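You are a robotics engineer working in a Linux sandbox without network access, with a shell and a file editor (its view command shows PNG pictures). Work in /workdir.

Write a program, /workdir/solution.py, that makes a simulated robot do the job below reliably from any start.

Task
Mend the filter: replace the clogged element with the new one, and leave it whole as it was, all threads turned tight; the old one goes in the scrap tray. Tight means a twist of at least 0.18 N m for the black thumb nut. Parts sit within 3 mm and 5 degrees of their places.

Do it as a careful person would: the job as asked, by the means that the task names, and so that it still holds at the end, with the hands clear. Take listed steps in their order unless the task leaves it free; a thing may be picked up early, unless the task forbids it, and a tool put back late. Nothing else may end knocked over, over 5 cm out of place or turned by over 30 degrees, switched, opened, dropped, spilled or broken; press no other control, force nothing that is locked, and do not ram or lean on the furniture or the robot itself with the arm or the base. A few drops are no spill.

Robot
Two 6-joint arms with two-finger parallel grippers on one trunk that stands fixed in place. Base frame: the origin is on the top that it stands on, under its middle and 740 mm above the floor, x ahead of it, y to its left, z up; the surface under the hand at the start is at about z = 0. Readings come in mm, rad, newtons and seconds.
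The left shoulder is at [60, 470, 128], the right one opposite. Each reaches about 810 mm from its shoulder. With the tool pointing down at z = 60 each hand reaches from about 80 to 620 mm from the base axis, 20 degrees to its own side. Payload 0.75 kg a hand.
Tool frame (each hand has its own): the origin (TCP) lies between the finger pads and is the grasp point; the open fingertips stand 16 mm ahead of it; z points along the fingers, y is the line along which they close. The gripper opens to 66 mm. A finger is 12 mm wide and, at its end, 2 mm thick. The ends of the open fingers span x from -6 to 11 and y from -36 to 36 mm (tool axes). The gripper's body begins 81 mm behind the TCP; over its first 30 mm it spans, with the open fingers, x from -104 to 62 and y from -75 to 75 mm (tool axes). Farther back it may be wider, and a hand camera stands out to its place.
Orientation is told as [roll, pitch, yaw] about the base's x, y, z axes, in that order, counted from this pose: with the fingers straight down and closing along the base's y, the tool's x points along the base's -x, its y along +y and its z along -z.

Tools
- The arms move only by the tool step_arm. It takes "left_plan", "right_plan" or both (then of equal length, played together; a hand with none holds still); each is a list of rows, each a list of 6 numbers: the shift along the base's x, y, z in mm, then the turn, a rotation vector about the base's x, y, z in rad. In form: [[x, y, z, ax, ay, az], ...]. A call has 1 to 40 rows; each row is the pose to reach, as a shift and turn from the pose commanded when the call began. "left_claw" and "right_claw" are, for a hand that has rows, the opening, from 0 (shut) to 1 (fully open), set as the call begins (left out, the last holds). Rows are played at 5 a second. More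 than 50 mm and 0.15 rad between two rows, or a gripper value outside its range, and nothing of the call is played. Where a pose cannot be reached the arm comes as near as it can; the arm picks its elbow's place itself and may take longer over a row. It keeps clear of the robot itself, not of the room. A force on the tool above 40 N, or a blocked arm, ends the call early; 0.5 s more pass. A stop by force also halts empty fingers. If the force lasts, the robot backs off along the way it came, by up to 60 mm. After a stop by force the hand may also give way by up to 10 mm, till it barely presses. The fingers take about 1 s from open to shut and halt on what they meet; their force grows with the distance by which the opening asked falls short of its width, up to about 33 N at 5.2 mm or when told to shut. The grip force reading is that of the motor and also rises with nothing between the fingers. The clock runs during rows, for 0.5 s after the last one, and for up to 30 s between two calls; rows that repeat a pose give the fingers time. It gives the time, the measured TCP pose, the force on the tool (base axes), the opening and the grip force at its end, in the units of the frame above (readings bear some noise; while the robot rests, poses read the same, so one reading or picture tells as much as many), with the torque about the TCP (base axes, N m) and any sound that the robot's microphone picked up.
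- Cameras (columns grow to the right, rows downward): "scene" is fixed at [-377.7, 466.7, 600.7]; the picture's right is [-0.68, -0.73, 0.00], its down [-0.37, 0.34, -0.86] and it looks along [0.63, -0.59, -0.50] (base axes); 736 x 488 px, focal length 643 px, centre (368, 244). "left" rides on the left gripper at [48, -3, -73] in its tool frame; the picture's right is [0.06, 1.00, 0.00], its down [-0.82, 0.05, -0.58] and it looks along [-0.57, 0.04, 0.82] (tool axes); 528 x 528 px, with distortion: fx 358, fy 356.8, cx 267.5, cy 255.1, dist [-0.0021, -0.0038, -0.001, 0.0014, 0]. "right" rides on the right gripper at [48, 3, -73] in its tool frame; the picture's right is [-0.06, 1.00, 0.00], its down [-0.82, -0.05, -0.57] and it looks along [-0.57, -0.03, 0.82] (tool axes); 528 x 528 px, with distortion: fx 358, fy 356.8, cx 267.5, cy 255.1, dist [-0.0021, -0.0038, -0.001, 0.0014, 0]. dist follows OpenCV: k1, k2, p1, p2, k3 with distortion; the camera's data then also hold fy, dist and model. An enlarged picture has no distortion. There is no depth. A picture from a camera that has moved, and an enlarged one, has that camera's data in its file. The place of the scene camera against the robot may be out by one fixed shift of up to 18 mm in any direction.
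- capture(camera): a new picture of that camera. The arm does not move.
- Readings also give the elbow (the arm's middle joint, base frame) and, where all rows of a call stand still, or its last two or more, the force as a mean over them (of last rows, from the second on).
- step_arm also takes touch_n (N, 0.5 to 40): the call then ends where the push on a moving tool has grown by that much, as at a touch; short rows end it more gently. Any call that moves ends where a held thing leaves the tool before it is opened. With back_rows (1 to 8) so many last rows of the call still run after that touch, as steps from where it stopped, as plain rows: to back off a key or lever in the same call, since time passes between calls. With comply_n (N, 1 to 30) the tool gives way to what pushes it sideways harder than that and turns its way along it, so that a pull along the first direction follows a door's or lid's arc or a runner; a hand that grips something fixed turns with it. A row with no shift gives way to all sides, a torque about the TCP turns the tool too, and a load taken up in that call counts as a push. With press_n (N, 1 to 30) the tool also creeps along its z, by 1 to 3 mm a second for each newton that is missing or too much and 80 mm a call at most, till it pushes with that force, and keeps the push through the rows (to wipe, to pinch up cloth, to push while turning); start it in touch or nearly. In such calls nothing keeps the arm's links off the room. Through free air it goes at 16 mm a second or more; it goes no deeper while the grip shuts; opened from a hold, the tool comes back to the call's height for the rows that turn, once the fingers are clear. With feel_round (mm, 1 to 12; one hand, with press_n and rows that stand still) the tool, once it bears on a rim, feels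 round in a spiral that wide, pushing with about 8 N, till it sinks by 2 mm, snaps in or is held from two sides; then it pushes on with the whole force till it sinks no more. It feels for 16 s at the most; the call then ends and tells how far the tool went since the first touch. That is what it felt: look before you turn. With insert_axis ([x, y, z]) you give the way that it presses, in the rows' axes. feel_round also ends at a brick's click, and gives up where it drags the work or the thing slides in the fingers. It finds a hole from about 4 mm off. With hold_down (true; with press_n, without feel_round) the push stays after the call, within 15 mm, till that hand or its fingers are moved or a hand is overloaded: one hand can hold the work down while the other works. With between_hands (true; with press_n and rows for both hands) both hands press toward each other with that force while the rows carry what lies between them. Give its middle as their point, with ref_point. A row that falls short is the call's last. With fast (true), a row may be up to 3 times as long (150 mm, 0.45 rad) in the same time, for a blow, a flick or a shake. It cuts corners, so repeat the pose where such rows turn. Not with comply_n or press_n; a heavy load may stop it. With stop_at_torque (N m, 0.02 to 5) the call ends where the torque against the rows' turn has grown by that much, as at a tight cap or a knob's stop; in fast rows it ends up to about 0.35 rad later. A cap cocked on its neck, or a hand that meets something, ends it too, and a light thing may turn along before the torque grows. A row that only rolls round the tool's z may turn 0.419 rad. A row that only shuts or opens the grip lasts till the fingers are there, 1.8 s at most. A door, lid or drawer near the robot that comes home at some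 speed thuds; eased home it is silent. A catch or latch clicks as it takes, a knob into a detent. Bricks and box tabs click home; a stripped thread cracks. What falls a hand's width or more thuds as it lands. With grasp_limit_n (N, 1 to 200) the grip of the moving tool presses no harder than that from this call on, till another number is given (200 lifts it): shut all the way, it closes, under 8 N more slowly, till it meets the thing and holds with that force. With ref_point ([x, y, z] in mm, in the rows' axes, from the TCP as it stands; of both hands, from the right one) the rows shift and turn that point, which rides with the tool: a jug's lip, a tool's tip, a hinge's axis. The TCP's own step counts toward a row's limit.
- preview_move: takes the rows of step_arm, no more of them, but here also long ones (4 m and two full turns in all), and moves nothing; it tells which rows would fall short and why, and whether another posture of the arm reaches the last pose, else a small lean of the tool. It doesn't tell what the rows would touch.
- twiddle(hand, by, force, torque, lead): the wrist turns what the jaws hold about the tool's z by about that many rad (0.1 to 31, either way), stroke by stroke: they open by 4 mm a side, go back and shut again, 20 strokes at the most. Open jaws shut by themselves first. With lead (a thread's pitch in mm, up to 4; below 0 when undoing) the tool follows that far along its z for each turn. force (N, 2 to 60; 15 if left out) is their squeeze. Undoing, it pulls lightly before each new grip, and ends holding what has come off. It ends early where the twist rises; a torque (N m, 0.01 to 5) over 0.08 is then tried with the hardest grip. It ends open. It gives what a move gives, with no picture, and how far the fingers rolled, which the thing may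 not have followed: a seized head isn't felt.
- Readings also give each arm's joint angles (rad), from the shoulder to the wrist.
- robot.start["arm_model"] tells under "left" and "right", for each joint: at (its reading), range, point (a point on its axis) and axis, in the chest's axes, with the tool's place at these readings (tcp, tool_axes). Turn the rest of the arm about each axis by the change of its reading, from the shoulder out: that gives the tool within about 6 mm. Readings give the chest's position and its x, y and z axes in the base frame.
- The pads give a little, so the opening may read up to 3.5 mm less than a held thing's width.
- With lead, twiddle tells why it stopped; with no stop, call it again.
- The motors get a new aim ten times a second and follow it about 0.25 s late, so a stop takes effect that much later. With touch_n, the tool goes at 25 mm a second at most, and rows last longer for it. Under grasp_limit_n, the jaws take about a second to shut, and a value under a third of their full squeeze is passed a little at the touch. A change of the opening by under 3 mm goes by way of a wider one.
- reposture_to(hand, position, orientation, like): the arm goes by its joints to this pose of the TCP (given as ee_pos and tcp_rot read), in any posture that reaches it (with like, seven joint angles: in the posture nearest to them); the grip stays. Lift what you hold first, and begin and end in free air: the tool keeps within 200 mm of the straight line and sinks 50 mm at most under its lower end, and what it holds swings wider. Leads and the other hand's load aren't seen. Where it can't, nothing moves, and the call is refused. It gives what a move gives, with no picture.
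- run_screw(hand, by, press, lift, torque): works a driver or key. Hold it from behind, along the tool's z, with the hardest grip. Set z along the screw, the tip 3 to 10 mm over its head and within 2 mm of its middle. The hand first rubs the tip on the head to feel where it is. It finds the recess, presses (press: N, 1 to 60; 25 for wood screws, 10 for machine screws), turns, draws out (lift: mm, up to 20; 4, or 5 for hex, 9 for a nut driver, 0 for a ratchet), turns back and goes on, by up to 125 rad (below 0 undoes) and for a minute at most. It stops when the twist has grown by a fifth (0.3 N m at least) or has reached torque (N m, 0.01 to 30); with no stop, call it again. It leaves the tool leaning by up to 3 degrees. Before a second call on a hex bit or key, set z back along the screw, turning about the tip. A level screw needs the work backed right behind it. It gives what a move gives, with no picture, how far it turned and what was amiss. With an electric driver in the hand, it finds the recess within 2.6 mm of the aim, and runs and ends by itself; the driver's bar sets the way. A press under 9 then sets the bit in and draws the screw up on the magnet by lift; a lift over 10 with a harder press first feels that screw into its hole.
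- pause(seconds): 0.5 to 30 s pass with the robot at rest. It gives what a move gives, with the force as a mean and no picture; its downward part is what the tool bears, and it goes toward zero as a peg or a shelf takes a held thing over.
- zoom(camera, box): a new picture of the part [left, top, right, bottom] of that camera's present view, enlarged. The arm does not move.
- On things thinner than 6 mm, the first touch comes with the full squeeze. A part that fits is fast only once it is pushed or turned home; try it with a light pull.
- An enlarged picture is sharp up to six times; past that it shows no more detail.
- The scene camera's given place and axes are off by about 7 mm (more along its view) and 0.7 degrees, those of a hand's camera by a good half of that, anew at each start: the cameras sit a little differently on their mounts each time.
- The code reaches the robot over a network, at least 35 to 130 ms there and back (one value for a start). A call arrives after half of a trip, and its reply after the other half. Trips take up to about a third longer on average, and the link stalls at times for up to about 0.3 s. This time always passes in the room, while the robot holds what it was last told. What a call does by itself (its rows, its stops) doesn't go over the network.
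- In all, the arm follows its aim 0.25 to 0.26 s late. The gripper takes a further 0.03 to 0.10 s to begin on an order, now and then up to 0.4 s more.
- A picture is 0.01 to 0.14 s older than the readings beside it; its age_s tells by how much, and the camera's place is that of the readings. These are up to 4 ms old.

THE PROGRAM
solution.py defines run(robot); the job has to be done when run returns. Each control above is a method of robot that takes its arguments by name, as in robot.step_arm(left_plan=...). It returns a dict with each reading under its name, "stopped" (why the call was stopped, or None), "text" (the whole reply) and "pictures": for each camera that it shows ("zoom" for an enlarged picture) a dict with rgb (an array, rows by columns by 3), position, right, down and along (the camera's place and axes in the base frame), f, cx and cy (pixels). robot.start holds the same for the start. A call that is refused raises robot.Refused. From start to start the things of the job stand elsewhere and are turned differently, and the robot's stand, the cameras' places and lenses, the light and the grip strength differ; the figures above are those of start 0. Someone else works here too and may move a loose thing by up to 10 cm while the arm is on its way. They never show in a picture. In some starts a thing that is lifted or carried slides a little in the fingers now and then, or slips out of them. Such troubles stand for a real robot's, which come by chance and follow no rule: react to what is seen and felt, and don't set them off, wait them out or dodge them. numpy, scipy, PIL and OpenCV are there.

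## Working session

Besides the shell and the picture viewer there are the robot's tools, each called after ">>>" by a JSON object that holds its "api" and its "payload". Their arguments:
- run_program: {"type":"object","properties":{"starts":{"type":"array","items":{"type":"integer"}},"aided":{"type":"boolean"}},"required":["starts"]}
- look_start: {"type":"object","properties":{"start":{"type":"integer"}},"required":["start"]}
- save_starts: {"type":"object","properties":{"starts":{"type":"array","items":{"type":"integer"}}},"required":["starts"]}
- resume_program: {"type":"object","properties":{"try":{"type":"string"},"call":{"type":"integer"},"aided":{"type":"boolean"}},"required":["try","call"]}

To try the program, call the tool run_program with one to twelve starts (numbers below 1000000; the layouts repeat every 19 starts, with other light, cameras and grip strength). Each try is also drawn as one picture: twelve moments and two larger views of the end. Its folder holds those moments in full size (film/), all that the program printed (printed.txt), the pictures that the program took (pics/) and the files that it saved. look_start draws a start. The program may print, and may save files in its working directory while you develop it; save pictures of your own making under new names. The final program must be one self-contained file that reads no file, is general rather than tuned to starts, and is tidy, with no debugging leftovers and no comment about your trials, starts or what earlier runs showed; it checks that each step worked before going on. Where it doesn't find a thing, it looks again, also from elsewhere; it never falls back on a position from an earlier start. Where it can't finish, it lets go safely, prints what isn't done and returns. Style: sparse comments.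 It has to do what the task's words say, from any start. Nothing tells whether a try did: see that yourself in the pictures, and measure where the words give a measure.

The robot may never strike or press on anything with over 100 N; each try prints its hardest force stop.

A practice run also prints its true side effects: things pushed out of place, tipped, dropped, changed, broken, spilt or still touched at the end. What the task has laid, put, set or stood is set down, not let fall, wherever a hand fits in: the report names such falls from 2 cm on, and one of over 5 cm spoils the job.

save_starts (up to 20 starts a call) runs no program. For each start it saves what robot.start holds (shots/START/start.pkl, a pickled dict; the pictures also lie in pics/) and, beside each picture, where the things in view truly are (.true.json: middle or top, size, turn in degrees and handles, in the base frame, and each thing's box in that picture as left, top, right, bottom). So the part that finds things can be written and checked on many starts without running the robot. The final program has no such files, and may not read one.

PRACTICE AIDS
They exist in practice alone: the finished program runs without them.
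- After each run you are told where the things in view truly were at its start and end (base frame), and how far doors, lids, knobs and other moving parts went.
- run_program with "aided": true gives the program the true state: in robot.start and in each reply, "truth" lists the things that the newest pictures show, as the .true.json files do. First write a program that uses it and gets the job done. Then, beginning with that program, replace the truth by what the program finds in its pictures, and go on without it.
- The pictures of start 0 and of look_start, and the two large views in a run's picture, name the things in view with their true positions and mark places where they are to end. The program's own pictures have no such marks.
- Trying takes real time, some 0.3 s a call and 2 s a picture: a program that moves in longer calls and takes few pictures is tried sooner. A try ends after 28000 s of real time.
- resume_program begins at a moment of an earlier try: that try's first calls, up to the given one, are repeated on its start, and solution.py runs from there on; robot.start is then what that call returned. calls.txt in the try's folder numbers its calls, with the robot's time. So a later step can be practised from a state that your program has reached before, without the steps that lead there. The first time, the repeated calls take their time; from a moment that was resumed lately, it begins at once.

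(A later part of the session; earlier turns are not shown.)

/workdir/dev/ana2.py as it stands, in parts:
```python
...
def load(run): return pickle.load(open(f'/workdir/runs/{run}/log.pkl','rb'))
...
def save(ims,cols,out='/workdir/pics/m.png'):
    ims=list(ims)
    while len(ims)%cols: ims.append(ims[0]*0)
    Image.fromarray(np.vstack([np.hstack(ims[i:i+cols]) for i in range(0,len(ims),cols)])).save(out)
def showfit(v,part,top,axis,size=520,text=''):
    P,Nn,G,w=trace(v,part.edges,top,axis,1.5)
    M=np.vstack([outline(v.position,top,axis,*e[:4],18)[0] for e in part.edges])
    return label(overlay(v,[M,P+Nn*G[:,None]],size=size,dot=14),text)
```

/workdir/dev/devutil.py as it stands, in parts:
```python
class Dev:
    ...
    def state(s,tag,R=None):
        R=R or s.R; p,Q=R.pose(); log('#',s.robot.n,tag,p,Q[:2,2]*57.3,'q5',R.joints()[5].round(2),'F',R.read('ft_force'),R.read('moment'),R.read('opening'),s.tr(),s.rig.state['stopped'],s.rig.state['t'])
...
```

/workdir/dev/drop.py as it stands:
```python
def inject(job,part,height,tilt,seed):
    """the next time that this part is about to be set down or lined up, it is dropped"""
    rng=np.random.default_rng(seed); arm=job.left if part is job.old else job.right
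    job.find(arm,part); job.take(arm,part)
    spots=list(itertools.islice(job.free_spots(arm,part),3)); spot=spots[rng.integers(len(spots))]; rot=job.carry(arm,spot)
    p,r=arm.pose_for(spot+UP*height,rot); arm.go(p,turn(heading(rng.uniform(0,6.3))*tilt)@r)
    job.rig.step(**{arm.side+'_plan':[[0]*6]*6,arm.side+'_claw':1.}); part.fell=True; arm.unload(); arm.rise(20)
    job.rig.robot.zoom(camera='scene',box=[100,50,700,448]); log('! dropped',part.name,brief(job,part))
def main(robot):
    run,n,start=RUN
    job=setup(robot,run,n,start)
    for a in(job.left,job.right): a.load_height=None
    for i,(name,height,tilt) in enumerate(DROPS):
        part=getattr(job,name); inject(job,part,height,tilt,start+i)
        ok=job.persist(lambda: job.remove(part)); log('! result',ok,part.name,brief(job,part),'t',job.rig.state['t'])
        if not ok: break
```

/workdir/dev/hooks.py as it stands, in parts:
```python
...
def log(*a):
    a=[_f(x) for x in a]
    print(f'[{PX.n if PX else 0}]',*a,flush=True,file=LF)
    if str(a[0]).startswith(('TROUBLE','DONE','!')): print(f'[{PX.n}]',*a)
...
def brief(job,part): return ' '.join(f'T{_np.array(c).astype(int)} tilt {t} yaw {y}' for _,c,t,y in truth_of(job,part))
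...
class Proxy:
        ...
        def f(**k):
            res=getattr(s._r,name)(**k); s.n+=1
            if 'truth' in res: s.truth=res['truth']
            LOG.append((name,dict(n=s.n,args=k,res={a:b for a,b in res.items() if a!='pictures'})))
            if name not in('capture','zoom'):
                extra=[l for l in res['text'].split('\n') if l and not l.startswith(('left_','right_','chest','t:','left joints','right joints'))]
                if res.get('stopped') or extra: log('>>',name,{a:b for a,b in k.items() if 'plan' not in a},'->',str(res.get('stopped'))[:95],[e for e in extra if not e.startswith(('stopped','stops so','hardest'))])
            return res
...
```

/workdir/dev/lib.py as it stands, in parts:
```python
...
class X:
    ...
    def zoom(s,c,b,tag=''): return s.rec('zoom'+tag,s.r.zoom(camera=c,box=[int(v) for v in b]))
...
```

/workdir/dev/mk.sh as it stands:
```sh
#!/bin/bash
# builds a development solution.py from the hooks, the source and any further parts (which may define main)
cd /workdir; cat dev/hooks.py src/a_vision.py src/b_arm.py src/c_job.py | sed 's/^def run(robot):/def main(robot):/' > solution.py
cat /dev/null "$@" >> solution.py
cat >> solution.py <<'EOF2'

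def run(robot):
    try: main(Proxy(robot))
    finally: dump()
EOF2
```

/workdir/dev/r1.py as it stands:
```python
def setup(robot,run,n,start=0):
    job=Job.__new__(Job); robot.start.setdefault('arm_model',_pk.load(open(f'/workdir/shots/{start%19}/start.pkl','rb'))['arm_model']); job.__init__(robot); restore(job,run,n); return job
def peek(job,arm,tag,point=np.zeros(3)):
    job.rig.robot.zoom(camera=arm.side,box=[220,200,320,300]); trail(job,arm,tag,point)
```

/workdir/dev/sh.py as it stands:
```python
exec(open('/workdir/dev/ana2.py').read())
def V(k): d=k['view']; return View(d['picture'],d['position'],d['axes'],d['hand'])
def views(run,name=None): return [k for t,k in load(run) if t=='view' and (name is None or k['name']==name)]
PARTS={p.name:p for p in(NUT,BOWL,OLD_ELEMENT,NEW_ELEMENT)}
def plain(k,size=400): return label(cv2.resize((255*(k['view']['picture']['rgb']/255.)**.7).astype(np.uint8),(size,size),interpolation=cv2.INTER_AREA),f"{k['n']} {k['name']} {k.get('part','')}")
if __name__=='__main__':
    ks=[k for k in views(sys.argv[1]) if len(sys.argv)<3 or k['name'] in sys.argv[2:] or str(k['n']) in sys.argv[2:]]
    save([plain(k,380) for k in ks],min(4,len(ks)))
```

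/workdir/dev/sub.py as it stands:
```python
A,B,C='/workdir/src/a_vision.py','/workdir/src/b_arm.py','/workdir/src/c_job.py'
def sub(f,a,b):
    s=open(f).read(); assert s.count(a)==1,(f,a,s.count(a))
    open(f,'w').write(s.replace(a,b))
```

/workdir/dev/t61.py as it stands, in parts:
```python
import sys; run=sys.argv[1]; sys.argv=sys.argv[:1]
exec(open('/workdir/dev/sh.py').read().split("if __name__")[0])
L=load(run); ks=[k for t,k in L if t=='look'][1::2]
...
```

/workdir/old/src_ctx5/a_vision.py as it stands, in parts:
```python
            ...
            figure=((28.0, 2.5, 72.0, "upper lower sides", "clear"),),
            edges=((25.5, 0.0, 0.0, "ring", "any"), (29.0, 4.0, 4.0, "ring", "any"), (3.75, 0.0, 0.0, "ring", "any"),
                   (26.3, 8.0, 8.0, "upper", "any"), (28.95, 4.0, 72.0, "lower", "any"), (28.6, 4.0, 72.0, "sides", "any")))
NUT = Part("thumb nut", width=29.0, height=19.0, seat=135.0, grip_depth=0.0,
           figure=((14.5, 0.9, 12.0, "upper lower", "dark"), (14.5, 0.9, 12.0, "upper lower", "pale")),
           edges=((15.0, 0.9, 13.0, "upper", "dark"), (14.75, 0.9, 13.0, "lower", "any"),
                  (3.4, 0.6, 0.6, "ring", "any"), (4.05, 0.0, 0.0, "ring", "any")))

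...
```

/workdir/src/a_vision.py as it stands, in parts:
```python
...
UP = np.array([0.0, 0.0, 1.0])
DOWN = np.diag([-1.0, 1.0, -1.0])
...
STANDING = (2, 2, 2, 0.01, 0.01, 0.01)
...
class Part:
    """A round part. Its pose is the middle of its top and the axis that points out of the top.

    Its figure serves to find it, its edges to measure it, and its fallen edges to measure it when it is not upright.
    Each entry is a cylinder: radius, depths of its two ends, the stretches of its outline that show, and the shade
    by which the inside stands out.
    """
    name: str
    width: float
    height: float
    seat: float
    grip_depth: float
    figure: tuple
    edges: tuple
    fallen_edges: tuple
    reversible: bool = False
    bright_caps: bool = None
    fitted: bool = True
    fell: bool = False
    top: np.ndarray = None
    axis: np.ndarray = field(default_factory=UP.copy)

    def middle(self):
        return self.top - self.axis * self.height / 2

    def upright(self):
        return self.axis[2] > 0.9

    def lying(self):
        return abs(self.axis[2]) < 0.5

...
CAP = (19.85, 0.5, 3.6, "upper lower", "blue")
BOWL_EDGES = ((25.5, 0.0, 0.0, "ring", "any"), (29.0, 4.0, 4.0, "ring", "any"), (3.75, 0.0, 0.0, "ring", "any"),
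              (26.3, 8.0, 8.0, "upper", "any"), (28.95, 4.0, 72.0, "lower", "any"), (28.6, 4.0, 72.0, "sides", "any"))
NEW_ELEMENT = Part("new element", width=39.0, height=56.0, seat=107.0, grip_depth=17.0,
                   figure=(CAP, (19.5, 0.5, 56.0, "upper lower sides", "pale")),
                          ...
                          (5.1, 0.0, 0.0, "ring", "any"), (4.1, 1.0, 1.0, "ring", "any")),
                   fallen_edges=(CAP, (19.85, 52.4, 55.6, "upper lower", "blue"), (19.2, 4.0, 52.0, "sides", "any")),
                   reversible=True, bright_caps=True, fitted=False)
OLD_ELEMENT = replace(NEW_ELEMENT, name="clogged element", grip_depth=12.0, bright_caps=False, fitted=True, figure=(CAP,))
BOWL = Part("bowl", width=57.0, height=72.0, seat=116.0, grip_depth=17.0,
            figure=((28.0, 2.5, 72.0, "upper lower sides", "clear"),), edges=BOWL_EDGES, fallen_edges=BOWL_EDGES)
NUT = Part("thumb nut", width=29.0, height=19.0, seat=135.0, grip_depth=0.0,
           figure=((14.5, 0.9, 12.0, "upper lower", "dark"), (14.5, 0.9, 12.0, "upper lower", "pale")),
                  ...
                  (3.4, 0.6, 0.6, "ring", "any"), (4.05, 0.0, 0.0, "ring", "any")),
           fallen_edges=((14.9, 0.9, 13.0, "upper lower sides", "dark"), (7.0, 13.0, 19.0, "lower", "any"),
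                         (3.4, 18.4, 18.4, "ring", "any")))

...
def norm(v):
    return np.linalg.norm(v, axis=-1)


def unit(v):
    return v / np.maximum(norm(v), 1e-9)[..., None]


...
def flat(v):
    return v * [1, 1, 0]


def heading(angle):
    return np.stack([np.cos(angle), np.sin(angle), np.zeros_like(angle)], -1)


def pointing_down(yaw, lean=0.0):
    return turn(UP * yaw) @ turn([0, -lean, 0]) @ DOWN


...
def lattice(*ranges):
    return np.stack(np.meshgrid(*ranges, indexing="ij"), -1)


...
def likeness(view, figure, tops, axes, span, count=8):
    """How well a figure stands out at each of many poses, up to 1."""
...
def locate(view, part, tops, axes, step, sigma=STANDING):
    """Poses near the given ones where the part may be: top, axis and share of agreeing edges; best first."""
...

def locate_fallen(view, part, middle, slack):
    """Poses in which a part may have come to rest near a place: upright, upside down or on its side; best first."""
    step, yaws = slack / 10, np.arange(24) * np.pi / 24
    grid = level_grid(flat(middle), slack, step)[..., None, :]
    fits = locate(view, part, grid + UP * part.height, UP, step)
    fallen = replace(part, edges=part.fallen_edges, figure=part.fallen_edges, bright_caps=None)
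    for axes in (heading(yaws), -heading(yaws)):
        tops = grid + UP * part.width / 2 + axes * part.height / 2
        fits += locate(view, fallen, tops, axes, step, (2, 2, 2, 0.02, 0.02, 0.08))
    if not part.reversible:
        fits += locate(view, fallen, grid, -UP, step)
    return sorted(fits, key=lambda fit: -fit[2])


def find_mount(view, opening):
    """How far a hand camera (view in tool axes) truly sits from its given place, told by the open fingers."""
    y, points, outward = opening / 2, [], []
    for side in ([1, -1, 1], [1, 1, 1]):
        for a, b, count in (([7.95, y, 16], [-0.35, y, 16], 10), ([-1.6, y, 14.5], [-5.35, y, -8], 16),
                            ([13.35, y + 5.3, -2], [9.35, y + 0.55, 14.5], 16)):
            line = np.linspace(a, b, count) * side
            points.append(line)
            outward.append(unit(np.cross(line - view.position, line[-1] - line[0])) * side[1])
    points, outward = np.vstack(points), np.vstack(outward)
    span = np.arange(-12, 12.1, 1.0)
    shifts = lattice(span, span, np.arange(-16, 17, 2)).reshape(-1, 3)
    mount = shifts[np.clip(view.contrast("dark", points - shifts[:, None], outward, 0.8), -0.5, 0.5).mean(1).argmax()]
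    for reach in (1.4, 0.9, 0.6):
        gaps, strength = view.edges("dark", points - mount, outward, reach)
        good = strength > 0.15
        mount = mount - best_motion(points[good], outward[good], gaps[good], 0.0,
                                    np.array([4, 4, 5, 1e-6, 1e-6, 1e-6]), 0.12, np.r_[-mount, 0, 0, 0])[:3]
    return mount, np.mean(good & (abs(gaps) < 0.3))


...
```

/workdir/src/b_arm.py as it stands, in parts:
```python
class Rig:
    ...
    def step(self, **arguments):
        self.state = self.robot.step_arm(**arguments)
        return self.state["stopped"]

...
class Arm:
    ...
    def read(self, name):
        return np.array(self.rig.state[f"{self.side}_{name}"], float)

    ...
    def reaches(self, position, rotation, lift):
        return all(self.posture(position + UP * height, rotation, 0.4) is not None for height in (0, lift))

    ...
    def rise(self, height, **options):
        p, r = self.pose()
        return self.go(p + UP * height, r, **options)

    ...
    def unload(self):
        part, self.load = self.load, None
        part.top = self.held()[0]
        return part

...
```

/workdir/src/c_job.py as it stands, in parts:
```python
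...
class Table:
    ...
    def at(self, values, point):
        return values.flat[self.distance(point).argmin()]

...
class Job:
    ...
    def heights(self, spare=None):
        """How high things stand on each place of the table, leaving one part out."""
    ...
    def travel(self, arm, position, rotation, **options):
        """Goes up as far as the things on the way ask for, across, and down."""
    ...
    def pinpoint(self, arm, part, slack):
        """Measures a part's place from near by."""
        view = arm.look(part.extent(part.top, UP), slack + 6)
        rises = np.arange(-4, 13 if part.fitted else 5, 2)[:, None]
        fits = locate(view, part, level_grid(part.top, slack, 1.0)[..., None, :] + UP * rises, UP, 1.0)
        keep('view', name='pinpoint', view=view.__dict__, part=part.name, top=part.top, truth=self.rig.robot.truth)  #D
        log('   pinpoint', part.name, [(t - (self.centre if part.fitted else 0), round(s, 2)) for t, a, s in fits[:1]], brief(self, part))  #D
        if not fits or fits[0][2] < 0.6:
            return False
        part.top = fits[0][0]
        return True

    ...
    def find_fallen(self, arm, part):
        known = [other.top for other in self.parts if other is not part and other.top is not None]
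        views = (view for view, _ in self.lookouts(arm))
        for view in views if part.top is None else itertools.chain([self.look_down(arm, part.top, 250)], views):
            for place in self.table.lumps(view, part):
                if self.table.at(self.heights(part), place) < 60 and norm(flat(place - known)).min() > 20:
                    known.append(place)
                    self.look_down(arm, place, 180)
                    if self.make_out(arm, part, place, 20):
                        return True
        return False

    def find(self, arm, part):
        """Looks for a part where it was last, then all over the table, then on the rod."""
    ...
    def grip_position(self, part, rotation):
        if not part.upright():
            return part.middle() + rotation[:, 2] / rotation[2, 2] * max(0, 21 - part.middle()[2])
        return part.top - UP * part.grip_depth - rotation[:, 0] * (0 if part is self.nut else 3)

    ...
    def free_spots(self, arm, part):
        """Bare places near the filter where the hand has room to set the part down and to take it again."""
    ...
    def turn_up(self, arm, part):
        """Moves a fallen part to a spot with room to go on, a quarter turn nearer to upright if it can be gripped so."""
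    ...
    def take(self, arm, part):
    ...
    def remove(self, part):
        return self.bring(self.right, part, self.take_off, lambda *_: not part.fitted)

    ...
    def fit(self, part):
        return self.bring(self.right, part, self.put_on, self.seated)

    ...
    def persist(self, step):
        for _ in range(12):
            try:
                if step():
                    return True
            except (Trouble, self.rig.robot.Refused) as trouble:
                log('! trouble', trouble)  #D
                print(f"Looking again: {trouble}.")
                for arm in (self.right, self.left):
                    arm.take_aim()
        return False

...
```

>>> {"api": "resume_program", "payload": {"try": "028_start124", "call": 126, "aided": true}}

```text
start 124: the program ran to its end; ended at 373 s after 87 calls; force stops 0; side effects: none; picture: runs/033_start124/film.png
truly, at the start (base frame, mm): element middle [88.0, -216.0, 28.0], turned -130.0 degrees; clear filter bowl middle [205.0, -10.0, 80.0], turned -90.0 degrees; black thumb nut middle [205.0, -10.0, 126.0], turned -90.0 degrees; clogged element middle [205.0, -10.0, 79.0], turned -90.0 degrees; scrap tray top [92.0, 180.0, 4.0], turned -79.0 degrees; filter leaflet middle [472.0, -160.0, 133.0], turned -82.0 degrees; scrap tray middle [92.0, 180.0, 18.0], turned -79.0 degrees
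truly, at the end (base frame, mm): element middle [152.0, -172.0, 28.0], turned -114.0 degrees; clear filter bowl middle [275.0, -180.0, 29.0], turned 156.0 degrees; black thumb nut middle [359.0, -212.0, 10.0], turned 149.0 degrees; clogged element middle [205.0, -10.0, 79.0], turned -90.0 degrees; scrap tray top [92.0, 180.0, 4.0], turned -79.0 degrees; filter leaflet middle [472.0, -160.0, 133.0], turned -82.0 degrees; scrap tray middle [92.0, 180.0, 18.0], turned -79.0 degrees
[143] ! dropped bowl T[ 271 -178   29] tilt 90 yaw 156.0
[175] ! dropped new element T[ 152 -172   28] tilt 0 yaw -114.0
[204] ! dropped thumb nut T[ 359 -212   10] tilt 180 yaw 149.0
```

```bash
cd /workdir; python3 - <<'EOT'
exec(open('/workdir/dev/sub.py').read())
sub(A,'''BOWL_EDGES = ((25.5, 0.0, 0.0, "ring", "any"), (29.0, 4.0, 4.0, "ring", "any"), (3.75, 0.0, 0.0, "ring", "any"),
              (26.3, 8.0, 8.0, "upper", "any"), (28.95, 4.0, 72.0, "lower", "any"), (28.6, 4.0, 72.0, "sides", "any"))
''','')
sub(A,'''edges=BOWL_EDGES, fallen_edges=BOWL_EDGES)''','''
            edges=((25.5, 0.0, 0.0, "ring", "any"), (29.0, 4.0, 4.0, "ring", "any"), (3.75, 0.0, 0.0, "ring", "any"),
                   (26.3, 8.0, 8.0, "upper", "any"), (28.95, 4.0, 72.0, "lower", "any"), (28.6, 4.0, 72.0, "sides", "any")),
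            fallen_edges=((28.8, 4.0, 72.0, "sides", "clear"), (28.95, 4.0, 72.0, "lower", "clear"),
                          (25.5, 0.0, 0.0, "upper", "clear"), (29.0, 4.0, 4.0, "upper", "any"),
                          (22.5, 4.0, 4.0, "ring", "any"), (3.75, 4.0, 4.0, "ring", "any")))''')
sub(A,'"clear"),), \n','"clear"),),\n')
sub(A,"fallen = replace(part, edges=part.fallen_edges, figure=part.fallen_edges, bright_caps=None)","fallen = replace(part, edges=part.fallen_edges, figure=part.fallen_edges[:3], bright_caps=None)")
EOT
cat > dev/t62.py <<'EOT'
import sys; args=sys.argv[1:]; sys.argv=sys.argv[:1]
exec(open('/workdir/dev/sh.py').read().split("if __name__")[0])
ims=[]
for a in args:
    run,ns=a.split(':')
    for k in views(run,'fallen'):
        if not ns or str(k['n']) in ns.split(','):
            v,part=V(k),PARTS[k['part']]; t0=time.time(); f=locate_fallen(v,part,k['middle'],k['slack'])
            o=[x for x in f if x[1]@f[0][1]<.7][:1]
            print(run,k['n'],part.name,[(np.round(t-a*part.height/2).astype(int).tolist(),np.round(a,2).tolist(),round(float(s),2)) for t,a,s in f[:1]+o])
            if f: ims.append(showfit(v,part if f[0][1][2]>.9 else replace(part,edges=part.fallen_edges),*f[0][:2],330,f"{k['n']} {f[0][2]:.2f}"))
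save(ims,min(len(ims),4))
EOT
python3 dev/t62.py 031_start64:136,142,153 032_start65: 033_start124:
```

```text
031_start64 136 bowl [([235, -362, 35], [0.08, -1.0, -0.02], 0.8), ([235, -362, 35], [-0.08, 1.0, -0.02], 0.5)]
031_start64 142 bowl [([355, -239, 30], [-0.15, -0.99, -0.06], 0.53), ([353, -238, 30], [0.26, 0.96, 0.05], 0.37)]
031_start64 153 bowl [([365, -244, 29], [-0.15, -0.99, -0.05], 0.53), ([363, -242, 29], [0.24, 0.97, 0.04], 0.41)]
032_start65 140 bowl [([345, -248, 39], [-0.03, -0.02, 1.0], 0.37), ([343, -248, 35], [0.01, 0.01, -1.0], 0.37)]
032_start65 142 bowl [([342, -248, 39], [-0.03, 0.03, 1.0], 0.52), ([342, -248, 32], [-0.0, -0.0, -1.0], 0.36)]
032_start65 145 bowl [([353, -246, 29], [-0.99, 0.15, 0.01], 0.47), ([345, -249, 40], [-0.02, -0.05, 1.0], 0.42)]
032_start65 169 new element [([315, -74, 26], [-0.97, 0.24, 0.01], 0.82), ([315, -74, 26], [0.97, -0.24, -0.01], 0.82)]
032_start65 171 new element [([313, -75, 23], [0.97, -0.25, -0.01], 0.81), ([313, -75, 23], [-0.97, 0.25, 0.01], 0.8)]
032_start65 174 new element [([315, -74, 27], [0.97, -0.23, -0.03], 0.71), ([314, -77, 26], [-0.97, 0.23, 0.03], 0.54)]
033_start124 147 bowl [([271, -193, 22], [0.43, 0.9, 0.0], 0.75), ([270, -194, 24], [-0.41, -0.91, -0.06], 0.75)]
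033_start124 149 bowl [([271, -190, 26], [0.42, 0.91, 0.03], 0.56), ([270, -192, 26], [-0.42, -0.91, -0.05], 0.42)]
033_start124 152 bowl [([270, -193, 23], [0.43, 0.9, 0.01], 0.73), ([269, -194, 22], [-0.43, -0.9, -0.04], 0.48)]
033_start124 179 new element [([159, -189, 20], [0.0, -0.0, 1.0], 0.93), ([155, -190, 18], [-0.98, -0.2, 0.02], 0.18)]
033_start124 181 new element [([158, -187, 22], [-0.0, -0.0, 1.0], 0.9), ([166, -186, 18], [-0.03, -1.0, -0.0], 0.18)]
033_start124 184 new element [([158, -189, 20], [0.0, 0.0, 1.0], 0.91), ([158, -192, 16], [0.33, 0.94, 0.0], 0.2)]
033_start124 208 thumb nut [([353, -225, 10], [-0.01, -0.01, -1.0], 0.68), ([354, -225, 16], [-0.97, -0.24, -0.01], 0.62)]
033_start124 210 thumb nut [([356, -223, 7], [0.01, -0.01, -1.0], 0.81), ([355, -222, 10], [0.02, -0.02, 1.0], 0.63)]
033_start124 213 thumb nut [([356, -232, 15], [-0.65, 0.76, -0.0], 0.6), ([353, -229, 11], [-0.0, 0.0, 1.0], 0.6)]
```

View /workdir/pics/m.png

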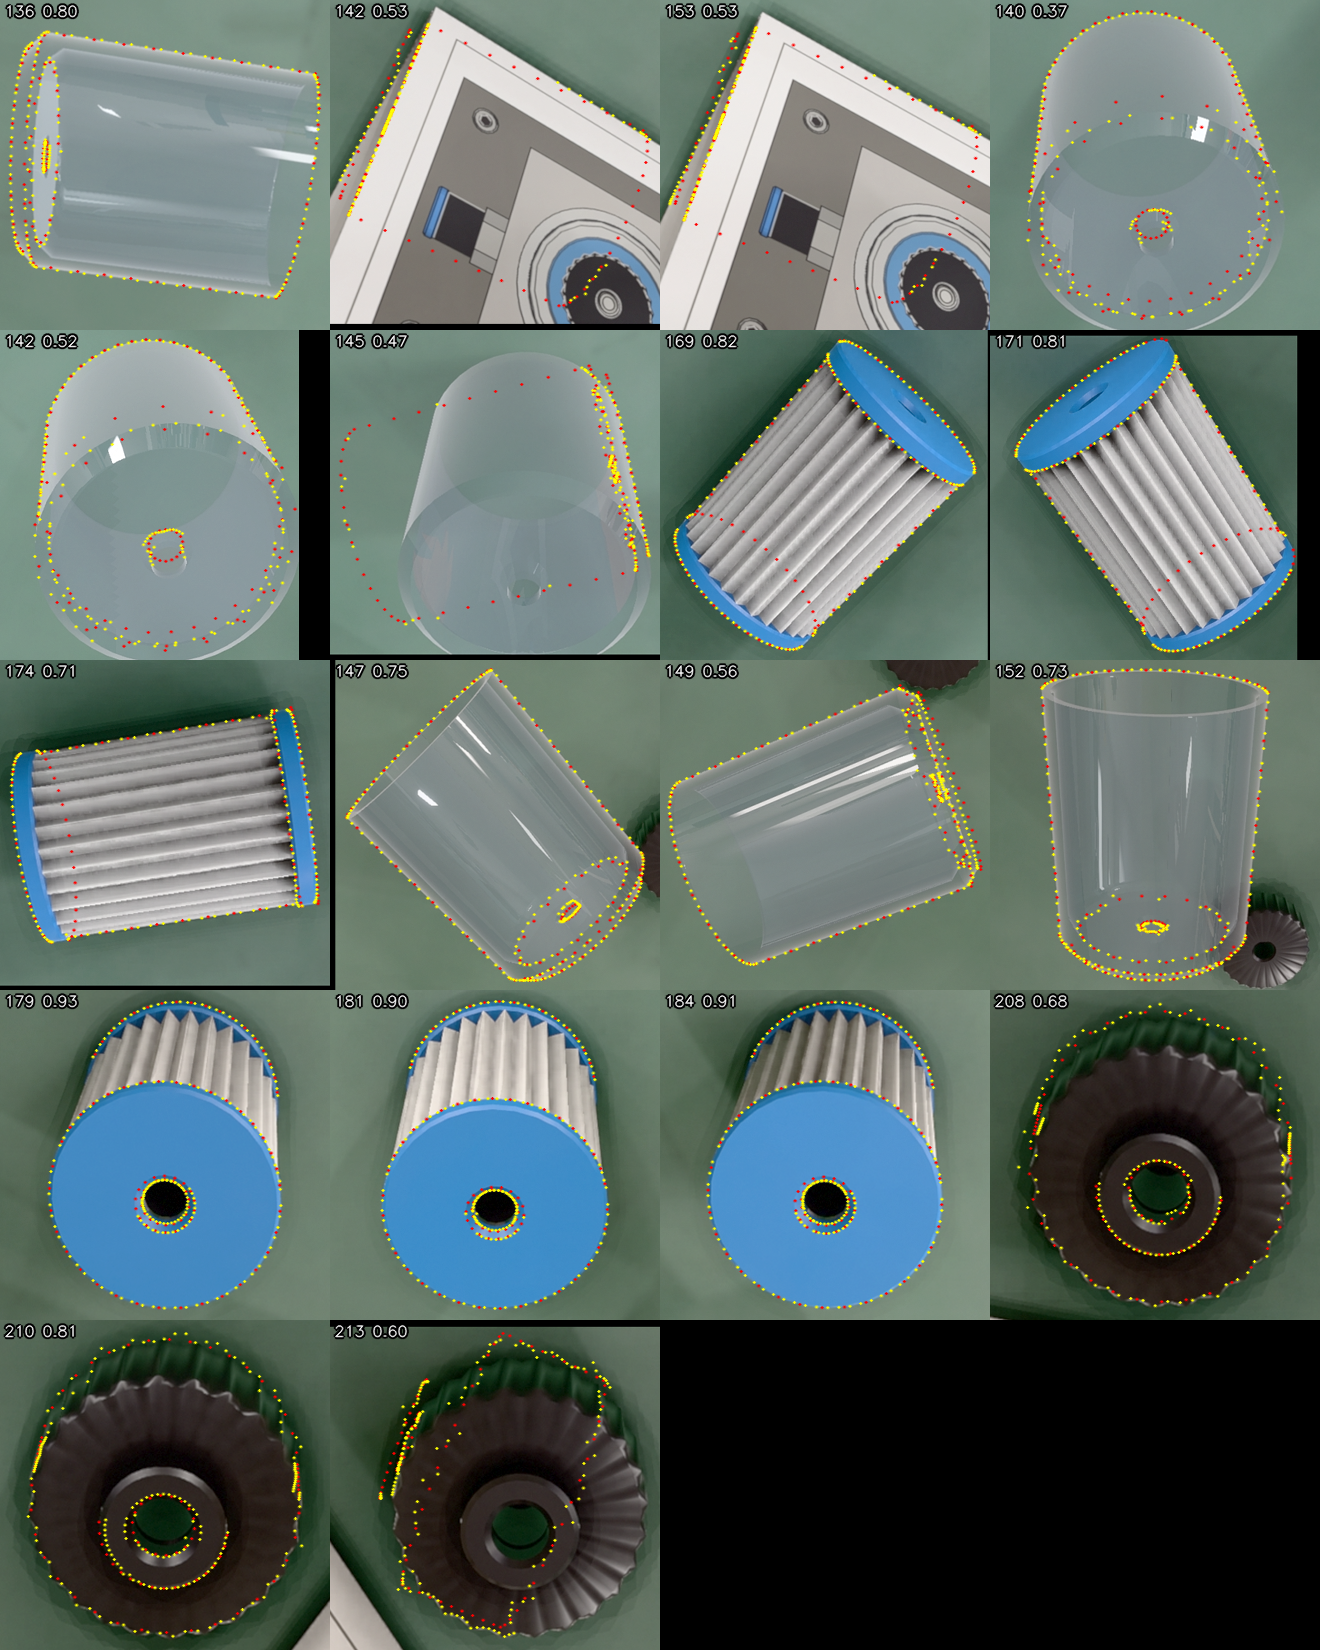

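```bash
cd /workdir; python3 - <<'EOT'
exec(open('/workdir/dev/sub.py').read())
sub(A,'''    Its figure serves to find it, its edges to measure it, and its fallen edges to measure it when it is not upright.
    Each entry is a cylinder: radius, depths of its two ends, the stretches of its outline that show, and the shade
    by which the inside stands out.
''','''    Its figure serves to find it and its edges to measure it; other edges show when it lies or stands on its head.
    Each entry is a cylinder: radius, depths of its two ends, the stretches of its outline that show, and the shade
    by which the inside stands out.
''')
sub(A,'''    fallen_edges: tuple
    reversible: bool = False
''','''    lying_edges: tuple
    inverted_edges: tuple = ()
''')
sub(A,'''                   fallen_edges=(CAP, (19.85, 52.4, 55.6, "upper lower", "blue"), (19.2, 4.0, 52.0, "sides", "any")),
                   reversible=True, bright_caps=True, fitted=False)''','''                   lying_edges=(CAP, (19.85, 52.4, 55.6, "upper lower", "blue"), (19.2, 4.0, 52.0, "sides", "any")),
                   bright_caps=True, fitted=False)''')
sub(A,'''            fallen_edges=((28.8, 4.0, 72.0, "sides", "clear"), (28.95, 4.0, 72.0, "lower", "clear"),
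                          (25.5, 0.0, 0.0, "upper", "clear"), (29.0, 4.0, 4.0, "upper", "any"),
                          (22.5, 4.0, 4.0, "ring", "any"), (3.75, 4.0, 4.0, "ring", "any")))''','''            lying_edges=((28.9, 4.0, 72.0, "lower sides", "clear"), (25.5, 0.0, 0.0, "upper", "clear"),
                         (28.9, 68.0, 72.0, "sides", "any"), (29.0, 4.0, 4.0, "upper", "any")),
            inverted_edges=((28.9, 4.0, 72.0, "upper lower sides", "clear"), (29.0, 72.0, 72.0, "upper", "any"),
                            (26.5, 72.0, 72.0, "ring", "any"), (3.75, 4.0, 4.0, "ring", "any")))''')
sub(A,'''           fallen_edges=((14.9, 0.9, 13.0, "upper lower sides", "dark"), (7.0, 13.0, 19.0, "lower", "any"),
                         (3.4, 18.4, 18.4, "ring", "any")))''','''           lying_edges=((14.8, 0.5, 13.0, "upper lower sides", "dark"), (7.0, 15.0, 19.0, "lower sides", "any")),
           inverted_edges=((14.8, 0.9, 13.0, "upper lower", "dark"),
                           (7.0, 18.7, 18.7, "ring", "any"), (3.4, 18.4, 18.4, "ring", "any")))''')
s=open(A).read()
i,j=s.index("def locate_fallen("),s.index("def find_mount(")
s=s[:i]+'''def locate_fallen(view, part, middle, slack):
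    """Poses in which a part may rest near a place, be it upright, on its head or on its side, with their scores."""
    def showing(edges):
        return replace(part, edges=edges, figure=[edge for edge in edges if edge[-1] != "any"], bright_caps=None)

    span, yaws = np.arange(-slack, slack + 1, 2), np.arange(24) * np.pi / 24
    floor = flat(middle) + lattice(span, span, [-6, 0, 6])[..., None, :]
    rests = [(part, part.height, UP)] + [(showing(part.lying_edges), part.width, side * heading(yaws)) for side in (1, -1)]
    if part.inverted_edges:
        rests.append((showing(part.inverted_edges), part.height, -UP))
    fits = []
    for shape, height, axes in rests:
        sigma = STANDING if axes.ndim == 1 else (2, 2, 2, 0.02, 0.02, 0.08)
        rough = locate(view, shape, floor + (UP * height + axes * part.height) / 2, axes, 2.0, sigma)
        for top, axis, _ in rough[:1]:
            ray = unit(top - view.position)
            near = top + lattice(*[np.arange(-2, 3)] * 2, [0])[..., None, :] + np.arange(-6, 7, 2)[:, None] * ray
            rough += locate(view, shape, near, axis, 1.0, sigma)
        fits += [(top, axis, share * likeness(view, shape.figure, top, axis, 1.2, 16)) for top, axis, share in rough]
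    return sorted(fits, key=lambda fit: -fit[2])


'''+s[j:]
open(A,'w').write(s)
EOT
sed -i 's/part if f\[0\]\[1\]\[2\]>.9 else replace(part,edges=part.fallen_edges)/part if f[0][1][2]>.9 else replace(part,edges=part.inverted_edges if f[0][1][2]<-.9 else part.lying_edges)/; s/print(run,k\[.n.\],part.name,/print(run[:3],k["n"],part.name,round(time.time()-t0),/' dev/t62.py
python3 dev/t62.py 031_start64:136,142,153 032_start65: 033_start124:
```

```text
031 136 bowl 3 [([235, -362, 35], [0.07, -1.0, 0.01], 0.84), ([235, -361, 35], [-0.08, 1.0, 0.04], 0.53)]
031 142 bowl 2 [([354, -238, 25], [-0.25, -0.97, -0.04], 0.28), ([354, -238, 24], [0.25, 0.97, 0.06], 0.16)]
031 153 bowl 2 [([369, -251, 27], [-0.95, 0.24, -0.19], 0.36), ([365, -242, 21], [-0.23, -0.97, -0.06], 0.34)]
032 140 bowl 2 [([343, -248, 47], [-0.0, -0.0, 1.0], 0.67), ([343, -248, 44], [0.0, 0.0, -1.0], 0.64)]
032 142 bowl 2 [([342, -248, 41], [-0.0, -0.0, -1.0], 0.68), ([342, -249, 44], [0.0, 0.0, 1.0], 0.67)]
032 145 bowl 2 [([345, -250, 46], [0.0, -0.0, 1.0], 0.69), ([344, -250, 43], [-0.0, 0.0, -1.0], 0.66)]
032 169 new element 2 [([315, -74, 26], [0.97, -0.24, -0.01], 0.62), ([315, -74, 26], [-0.97, 0.24, 0.01], 0.62)]
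032 171 new element 2 [([313, -75, 23], [0.97, -0.25, -0.01], 0.61), ([313, -75, 23], [-0.97, 0.25, 0.01], 0.6)]
032 174 new element 2 [([315, -74, 27], [0.97, -0.23, -0.03], 0.58), ([315, -74, 27], [-0.97, 0.23, 0.03], 0.58)]
033 147 bowl 2 [([271, -193, 22], [0.43, 0.9, -0.0], 0.79), ([271, -194, 21], [-0.43, -0.9, -0.03], 0.63)]
033 149 bowl 2 [([271, -191, 24], [0.44, 0.9, 0.0], 0.83), ([270, -192, 25], [-0.42, -0.91, -0.05], 0.41)]
033 152 bowl 2 [([270, -193, 22], [0.43, 0.9, -0.0], 0.7), ([268, -196, 23], [-0.43, -0.9, 0.04], 0.3)]
033 179 new element 2 [([158, -189, 20], [0.0, -0.0, 1.0], 0.91), ([156, -189, 16], [-0.99, -0.14, -0.0], 0.06)]
033 181 new element 2 [([158, -187, 22], [-0.0, -0.0, 1.0], 0.88), ([168, -186, 18], [-0.01, 1.0, -0.02], 0.06)]
033 184 new element 2 [([158, -189, 20], [0.0, 0.0, 1.0], 0.89), ([161, -188, 9], [0.22, 0.98, 0.02], 0.07)]
033 208 thumb nut 2 [([353, -225, 10], [-0.02, -0.02, -1.0], 0.57), ([350, -228, 25], [-0.87, 0.5, 0.0], 0.49)]
033 210 thumb nut 2 [([354, -221, 14], [-0.01, 0.0, -1.0], 0.6), ([356, -217, 22], [-1.0, -0.04, -0.03], 0.44)]
033 213 thumb nut 2 [([353, -228, 15], [0.0, -0.05, -1.0], 0.45), ([350, -226, 20], [0.57, -0.82, -0.07], 0.42)]
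```

```bash
cd /workdir; python3 - <<'EOT'
exec(open('/workdir/dev/sub.py').read())
sub(A,'''(7.0, 15.0, 19.0, "lower sides", "any")),''','''(7.0, 15.0, 19.0, "lower sides", "dark")),''')
sub(A,'''(7.0, 18.7, 18.7, "ring", "any"), (3.4, 18.4, 18.4, "ring", "any")))''','''(7.0, 18.5, 18.5, "ring", "any"), (6.4, 19.0, 19.0, "ring", "any"), (3.4, 18.4, 18.4, "ring", "any")))''')
sub(A,'''(29.0, 72.0, 72.0, "upper", "any"),
                            (26.5, 72.0, 72.0, "ring", "any"), (3.75, 4.0, 4.0, "ring", "any")))''','''(26.5, 72.0, 72.0, "ring", "any"),
                            (3.75, 0.0, 0.0, "ring", "any"), (3.75, 4.0, 4.0, "ring", "any")))''')
sub(C,"max(0, 21 - part.middle()[2])","max(0, 21 - (part.width if part.lying() else part.height) / 2)")
sub(C,"if not fits or fits[0][2] < 0.6:\n            return False\n        part.top, part.axis","if not fits or fits[0][2] < 0.45:\n            return False\n        part.top, part.axis")
EOT
python3 dev/t62.py 032_start65:140,142,145 033_start124:208,210,213
cat > dev/t63.py <<'EOT'
import sys,glob; sys.argv=sys.argv[:1]
exec(open('/workdir/dev/sh.py').read().split("if __name__")[0])
for d in sorted(glob.glob('/workdir/runs/028_*'))[:10]:
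    run=d.split('/')[-1]; L=load(run); o=[]
    for name in('thumb nut','bowl'):
        ks=[k for t,k in L if t=='view' and k['name']=='pinpoint' and k['part']==name and k['top'][2]<90]
        for k in ks[:1]:
            part=PARTS[name]; f=locate_fallen(V(k),part,k['top'],12); g=[x for x in f if x[1][2]<.9][:1]
            o+=[name,*[(round(float(a[2]),1),round(float(s),2)) for t,a,s in f[:1]+g]]
    print(run,*o)
EOT
python3 dev/t63.py
```

```text
032 140 bowl 3 [([343, -248, 47], [-0.0, -0.0, 1.0], 0.67), ([343, -248, 44], [-0.0, 0.0, -1.0], 0.5)]
032 142 bowl 2 [([342, -249, 44], [0.0, 0.0, 1.0], 0.67), ([342, -249, 40], [-0.01, 0.0, -1.0], 0.58)]
032 145 bowl 2 [([345, -250, 46], [0.0, -0.0, 1.0], 0.69), ([344, -250, 43], [-0.0, 0.0, -1.0], 0.49)]
033 208 thumb nut 3 [([351, -225, 16], [-0.01, -0.02, -1.0], 0.58), ([348, -226, 16], [-0.0, 0.0, 1.0], 0.46)]
033 210 thumb nut 3 [([354, -220, 16], [-0.02, -0.02, -1.0], 0.58), ([348, -213, 24], [0.7, -0.71, -0.03], 0.49)]
033 213 thumb nut 3 [([353, -228, 16], [-0.0, -0.04, -1.0], 0.49), ([354, -224, 3], [0.0, 0.0, 1.0], 0.41)]
028_start120
028_start121
028_start122 thumb nut (1.0, 0.67) (-1.0, 0.54) bowl (1.0, 0.58) (-1.0, 0.51)
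028_start123 thumb nut (1.0, 0.66) (-1.0, 0.59) bowl (1.0, 0.57) (-1.0, 0.51)
028_start124 thumb nut (1.0, 0.73) (-0.1, 0.41) bowl (1.0, 0.51) (-1.0, 0.48)
028_start125 thumb nut (1.0, 0.54) (-1.0, 0.46) bowl (1.0, 0.5) (-1.0, 0.47)
028_start126 thumb nut (1.0, 0.73) (-1.0, 0.62) bowl (1.0, 0.56) (-1.0, 0.49)
028_start127 thumb nut (1.0, 0.71) (-1.0, 0.64) bowl (1.0, 0.55) (-1.0, 0.5)
028_start64 thumb nut (1.0, 0.71) (-1.0, 0.62) bowl (1.0, 0.51) (-1.0, 0.49)
028_start65 thumb nut (1.0, 0.74) (-1.0, 0.56) bowl (1.0, 0.57) (-1.0, 0.52)
```

```bash
cd /workdir; python3 - <<'EOT'
exec(open('/workdir/dev/sub.py').read())
sub(C,'''                if self.table.at(self.heights(part), place) < 60 and norm(flat(place - known)).min() > 20:
''','''                low = self.table.at(self.table.state, place) and self.table.at(self.heights(part), place) < 60
                if low and norm(flat(place - known)).min() > 20 and arm.reaches(place, DOWN, 150):
''')
sub(C,'''known = [other.top for other in self.parts if other is not part and other.top is not None]''','''known = [self.centre] + [other.top for other in self.parts if other is not part and other.top is not None]''')
EOT
cat > dev/cfg.py <<'EOT'
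RUN=('028_start64',113,64); DROPS=[('bowl',40,.7),('new',30,.8),('bowl',100,.1)]
EOT
dev/mk.sh dev/r1.py dev/drop.py dev/cfg.py
```

```text
(no output)
```

>>> {"api": "resume_program", "payload": {"try": "028_start64", "call": 113, "aided": true}}

```text
start 64: the program ran to its end; ended at 2570 s after 1132 calls; force stops 0; side effects: none; picture: runs/034_start64/film.png
truly, at the start (base frame, mm): element middle [129.0, -159.0, 28.0], turned 80.0 degrees; clear filter bowl middle [155.0, -60.0, 80.0], turned -90.0 degrees; black thumb nut middle [155.0, -60.0, 126.0], turned -90.0 degrees; clogged element middle [155.0, -60.0, 79.0], turned -90.0 degrees; scrap tray top [116.0, 133.0, 4.0], turned -90.0 degrees; filter leaflet middle [469.0, -97.0, 133.0], turned -106.0 degrees; scrap tray middle [116.0, 133.0, 18.0], turned -90.0 degrees
truly, at the end (base frame, mm): element middle [306.0, -98.0, 28.0], turned 20.0 degrees; black thumb nut middle [256.0, -154.0, 10.0], turned -105.0 degrees; clogged element middle [155.0, -60.0, 79.0], turned -90.0 degrees; scrap tray top [116.0, 133.0, 4.0], turned -90.0 degrees; scrap tray middle [116.0, 133.0, 18.0], turned -90.0 degrees; small yellow-capped cup middle [361.0, 510.0, 79.0], turned 169.0 degrees; medium yellow-capped cup middle [333.0, 575.0, 84.0], turned 95.0 degrees; filter leaflet middle [475.0, -97.0, 133.0], turned -105.0 degrees
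7   29] tilt 89 yaw -90.0
[1119] !  make out bowl [157.7 -78.0 39.1] [-0.1 -10.0 0.3] 0.34 0.22 T[ 641 -367   29] tilt 89 yaw -90.0
[1122] !  make out bowl   T[ 641 -367   29] tilt 89 yaw -90.0
[1125] !  make out bowl [160.6 -47.5 38.9] [0.2 10.0 0.0] 0.13 0.06 T[ 641 -367   29] tilt 89 yaw -90.0
[1128] !  make out bowl   T[ 641 -367   29] tilt 89 yaw -90.0
[1133] !  make out bowl [481.8 -277.3 35.2] [-2.4 -9.7 -0.3] 0.12 0.10 T[ 641 -367   29] tilt 89 yaw -90.0
[1138] !  make out bowl   T[ 641 -367   29] tilt 89 yaw -90.0
[1141] !  make out bowl [385.0 -187.7 28.8] [-9.6 2.3 -1.7] 0.29  T[ 641 -367   29] tilt 89 yaw -90.0
[1149] !  make out bowl   T[ 641 -367   29] tilt 89 yaw -90.0
[1152] ! trouble the bowl was not found
Looking again: the bowl was not found.
[1156] ! searching bowl T[ 641 -367   29] tilt 89 yaw -90.0
[1179] !  make out bowl [266.4 -118.9 31.7] [-8.6 -5.2 -0.1] 0.07 0.05 T[ 641 -367   29] tilt 89 yaw -90.0
[1182] !  make out bowl [367.0 -250.9 30.3] [-9.5 2.3 -1.9] 0.34 0.32 T[ 641 -367   29] tilt 89 yaw -90.0
[1187] !  make out bowl [142.3 -29.6 31.3] [-10.0 -0.3 0.3] 0.20 0.19 T[ 641 -367   29] tilt 89 yaw -90.0
[1190] !  make out bowl [135.2 -74.6 16.8] [-0.0 -10.0 0.1] 0.36 0.26 T[ 641 -367   29] tilt 89 yaw -90.0
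[1193] !  make out bowl [221.5 -174.7 36.9] [4.8 8.8 -0.1] 0.04 0.03 T[ 641 -367   29] tilt 89 yaw -90.0
[1196] !  make out bowl [374.1 -183.8 36.2] [-2.4 -9.7 0.3] 0.07 0.06 T[ 641 -367   29] tilt 89 yaw -90.0
[1203] !  make out bowl [131.9 -76.2 32.7] [-0.2 -10.0 0.3] 0.31 0.27 T[ 641 -367   29] tilt 89 yaw -90.0
[1206] !  make out bowl [128.5 -41.3 39.4] [-0.3 10.0 0.2] 0.15 0.12 T[ 641 -367   29] tilt 89 yaw -90.0
[1211] !  make out bowl [164.3 -76.5 20.2] [-0.1 -10.0 0.3] 0.31 0.23 T[ 641 -367   29] tilt 89 yaw -90.0
[1214] !  make out bowl   T[ 641 -367   29] tilt 89 yaw -90.0
[1217] !  make out bowl   T[ 641 -367   29] tilt 89 yaw -90.0
[1222] !  make out bowl [454.2 -270.0 35.8] [-2.3 -9.7 -0.2] 0.14 0.10 T[ 641 -367   29] tilt 89 yaw -90.0
[1227] !  make out bowl   T[ 641 -367   29] tilt 89 yaw -90.0
[1230] !  make out bowl [387.9 -169.6 36.5] [-9.6 2.3 -1.7] 0.23  T[ 641 -367   29] tilt 89 yaw -90.0
[1237] !  make out bowl [361.5 -239.3 30.7] [-2.4 -9.7 0.0] 0.32 0.19 T[ 641 -367   29] tilt 89 yaw -90.0
[1240] !  make out bowl   T[ 641 -367   29] tilt 89 yaw -90.0
[1243] ! trouble the bowl was not found
Looking again: the bowl was not found.
[1245] ! result False bowl T[ 641 -367   29] tilt 89 yaw -90.0 t 2569.70
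```

```bash
cd /workdir; grep "^\[[0-9]*\] \(!\|   rotation\|   down\|grasp\)" runs/034_start64/log.txt | sed 's/  */ /g' | cut -c1-120 | awk '/dropped/{n++} {print} n==3{exit}'
```

```text
[115] rotation [1.5 -0.0] 0.00
[122] grasp bowl 56.7
[123] rotation [1.5 0.2] 0.00
[130] ! dropped bowl T[ 241 -278 36] tilt 0 yaw -89.0
[136] ! make out bowl [241.0 -269.7 40.4] [-0.0 0.0 10.0] 0.61 0.56 T[ 241 -278 36] tilt 0 yaw -89.0
[136] ! result True bowl T[ 241 -278 36] tilt 0 yaw -89.0 t 238.70
[138] rotation [61.5 11.5] 2.00
[147] grasp new element 38.7
[148] rotation [1.5 11.7] 0.00
[155] ! dropped new element T[306 -98 28] tilt 0 yaw 20.0
[161] ! make out new element [306.5 -89.7 28.7] [-0.0 0.0 10.0] 0.91 0.06 T[306 -98 28] tilt 0 yaw 20.0
[161] ! result True new element T[306 -98 28] tilt 0 yaw 20.0 t 280.20
[163] rotation [1.5 -0.0] 0.00
[171] grasp bowl 56.6
[172] rotation [1.5 -0.5] 0.00
[179] ! dropped bowl T[ 641 -367 29] tilt 89 yaw -90.0
```

```bash
cd /workdir; python3 - <<'EOT'
exec(open('/workdir/dev/sub.py').read())
sub(C,'''        for _ in range(12):
            try:
                if step():
                    return True
            except (Trouble, self.rig.robot.Refused) as trouble:
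''','''        patience = 14
        while patience > 0:
            patience -= 1
            try:
                if step():
                    return True
            except (Trouble, self.rig.robot.Refused) as trouble:
                patience -= 1
''')
EOT
cat > dev/drop.py <<'EOT'
def inject(job,part,yaw,which,seed):
    arm=job.left if part is job.old else job.right
    job.find(arm,part); job.take(arm,part)
    spots=list(itertools.islice(job.free_spots(arm,part),4)); spot=spots[min(which,len(spots)-1)]
    r=pointing_down(yaw,1.0); low=(r@(arm.load_top-arm.load_axis*part.height))[2]-part.width/2*.84
    job.travel(arm,spot+UP*max(18-low,42),r)
    job.rig.step(**{arm.side+'_plan':[[0]*6]*8,arm.side+'_claw':1.}); part.fell=True; arm.unload(); arm.rise(60)
    job.rig.robot.zoom(camera='scene',box=[100,50,700,448]); log('! dropped',part.name,brief(job,part))
def main(robot):
    run,n,start=RUN
    job=setup(robot,run,n,start)
    for a in(job.left,job.right): a.load_height=None
    for i,(name,yaw,which,flip) in enumerate(DROPS):
        part=getattr(job,name); inject(job,part,yaw,which,start+i)
        if flip:
            job.find(job.right,part); real=job.make_out
            def flipped(arm,part,*a):
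                ok=real(arm,part,*a); part.top,part.axis=part.top-part.axis*part.height,-part.axis; return ok
            part.top,part.axis=part.top-part.axis*part.height,-part.axis
            job.make_out=flipped
            for _ in range(2):
                job.turn_up(job.right,part); job.find(job.right,part)
                if not part.lying(): break
            del job.make_out; part.fell=True; log('! flipped',brief(job,part))
        ok=job.persist(lambda: job.remove(part)); log('! result',ok,part.name,brief(job,part),'t',job.rig.state['t'])
        if not ok: break
EOT
cat > dev/cfg.py <<'EOT'
RUN=('028_start64',113,64); DROPS=[('bowl',.8,0,0),('new',0.3,0,0)]
EOT
sed -i 's/patience = 14/patience = 6/' src/c_job.py; dev/mk.sh dev/r1.py dev/drop.py dev/cfg.py; sed -i 's/patience = 6/patience = 14/' src/c_job.py
```

```text
(no output)
```

>>> {"api": "resume_program", "payload": {"try": "028_start64", "call": 113, "aided": true}}

```text
start 64: the program ran to its end; ended at 615 s after 200 calls; force stops 0; side effects: none; picture: runs/035_start64/film.png
truly, at the start (base frame, mm): element middle [129.0, -159.0, 28.0], turned 80.0 degrees; clear filter bowl middle [155.0, -60.0, 80.0], turned -90.0 degrees; black thumb nut middle [155.0, -60.0, 126.0], turned -90.0 degrees; clogged element middle [155.0, -60.0, 79.0], turned -90.0 degrees; scrap tray top [116.0, 133.0, 4.0], turned -90.0 degrees; filter leaflet middle [469.0, -97.0, 133.0], turned -106.0 degrees; scrap tray middle [116.0, 133.0, 18.0], turned -90.0 degrees
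truly, at the end (base frame, mm): element middle [296.0, -59.0, 19.0], turned -180.0 degrees; clear filter bowl middle [194.0, -237.0, 36.0], turned -143.0 degrees; black thumb nut middle [256.0, -154.0, 10.0], turned -105.0 degrees; clogged element middle [155.0, -60.0, 79.0], turned -90.0 degrees; scrap tray top [116.0, 133.0, 4.0], turned -90.0 degrees; filter leaflet middle [469.0, -97.0, 133.0], turned -106.0 degrees; scrap tray middle [116.0, 133.0, 18.0], turned -90.0 degrees; small yellow-capped cup middle [361.0, 510.0, 79.0], turned 169.0 degrees; medium yellow-capped cup middle [333.0, 575.0, 84.0], turned 95.0 degrees
[130] ! dropped bowl T[ 189 -245   29] tilt 90 yaw -36.0
[137] !  make out bowl [188.6 -236.3 34.6] [-5.6 -8.3 -0.0] 0.84 0.41 T[ 189 -245   29] tilt 90 yaw -36.0
[140] !  make out bowl [190.0 -236.6 32.6] [-5.6 -8.3 -0.0] 0.80 0.36 T[ 189 -245   29] tilt 90 yaw -36.0
[161] !  make out bowl [194.7 -232.7 34.4] [2.9 -9.6 0.0] 0.79 0.54 T[ 196 -242   29] tilt 90 yaw 15.0
[164] !  make out bowl [199.8 -235.8 33.9] [2.9 -9.6 0.0] 0.86 0.29 T[ 196 -242   29] tilt 90 yaw 15.0
[188] !  make out bowl [193.4 -228.2 40.2] [-0.0 0.0 10.0] 0.62 0.56 T[ 194 -237   36] tilt 0 yaw -143.0
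[188] ! result True bowl T[ 194 -237   36] tilt 0 yaw -143.0 t 371.40
[209] ! dropped new element T[279 -61  20] tilt 90 yaw 105.0
[215] !  make out new element [277.7 -54.2 21.2] [9.6 2.9 -0.1] 0.62 0.61 T[279 -61  20] tilt 90 yaw 105.0
[218] !  make out new element [278.7 -54.5 19.3] [9.6 2.9 -0.2] 0.61 0.61 T[279 -61  20] tilt 90 yaw 105.0
[241] !  make out new element [296.5 -53.6 20.9] [-0.2 10.0 -0.2] 0.62 0.61 T[297 -61  20] tilt 90 yaw -180.0
[244] !  make out new element [298.1 -55.1 19.7] [-0.3 10.0 -0.2] 0.60 0.60 T[297 -61  20] tilt 90 yaw -180.0
[268] !  make out new element [293.0 -51.3 20.6] [-0.2 10.0 -0.2] 0.61 0.60 T[294 -59  19] tilt 90 yaw -180.0
[271] !  make out new element [294.3 -53.2 18.5] [-0.3 10.0 -0.2] 0.61 0.61 T[294 -59  19] tilt 90 yaw -180.0
[288] !  make out new element [294.7 -52.8 20.1] [-0.1 10.0 -0.2] 0.61 0.60 T[295 -61  19] tilt 90 yaw 179.0
[291] !  make out new element [296.3 -54.5 18.7] [-0.2 10.0 -0.2] 0.60 0.60 T[295 -61  19] tilt 90 yaw 179.0
[308] !  make out new element [295.3 -51.2 19.9] [-0.3 10.0 -0.2] 0.62 0.61 T[296 -59  19] tilt 90 yaw -180.0
[311] !  make out new element [296.3 -50.8 19.0] [0.3 -10.0 -0.2] 0.61 0.61 T[296 -59  19] tilt 90 yaw -180.0
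[311] ! trouble the new element no longer lies as it did
Looking again: the new element no longer lies as it did.
[313] ! result False new element T[296 -59  19] tilt 90 yaw -180.0 t 614.90
```

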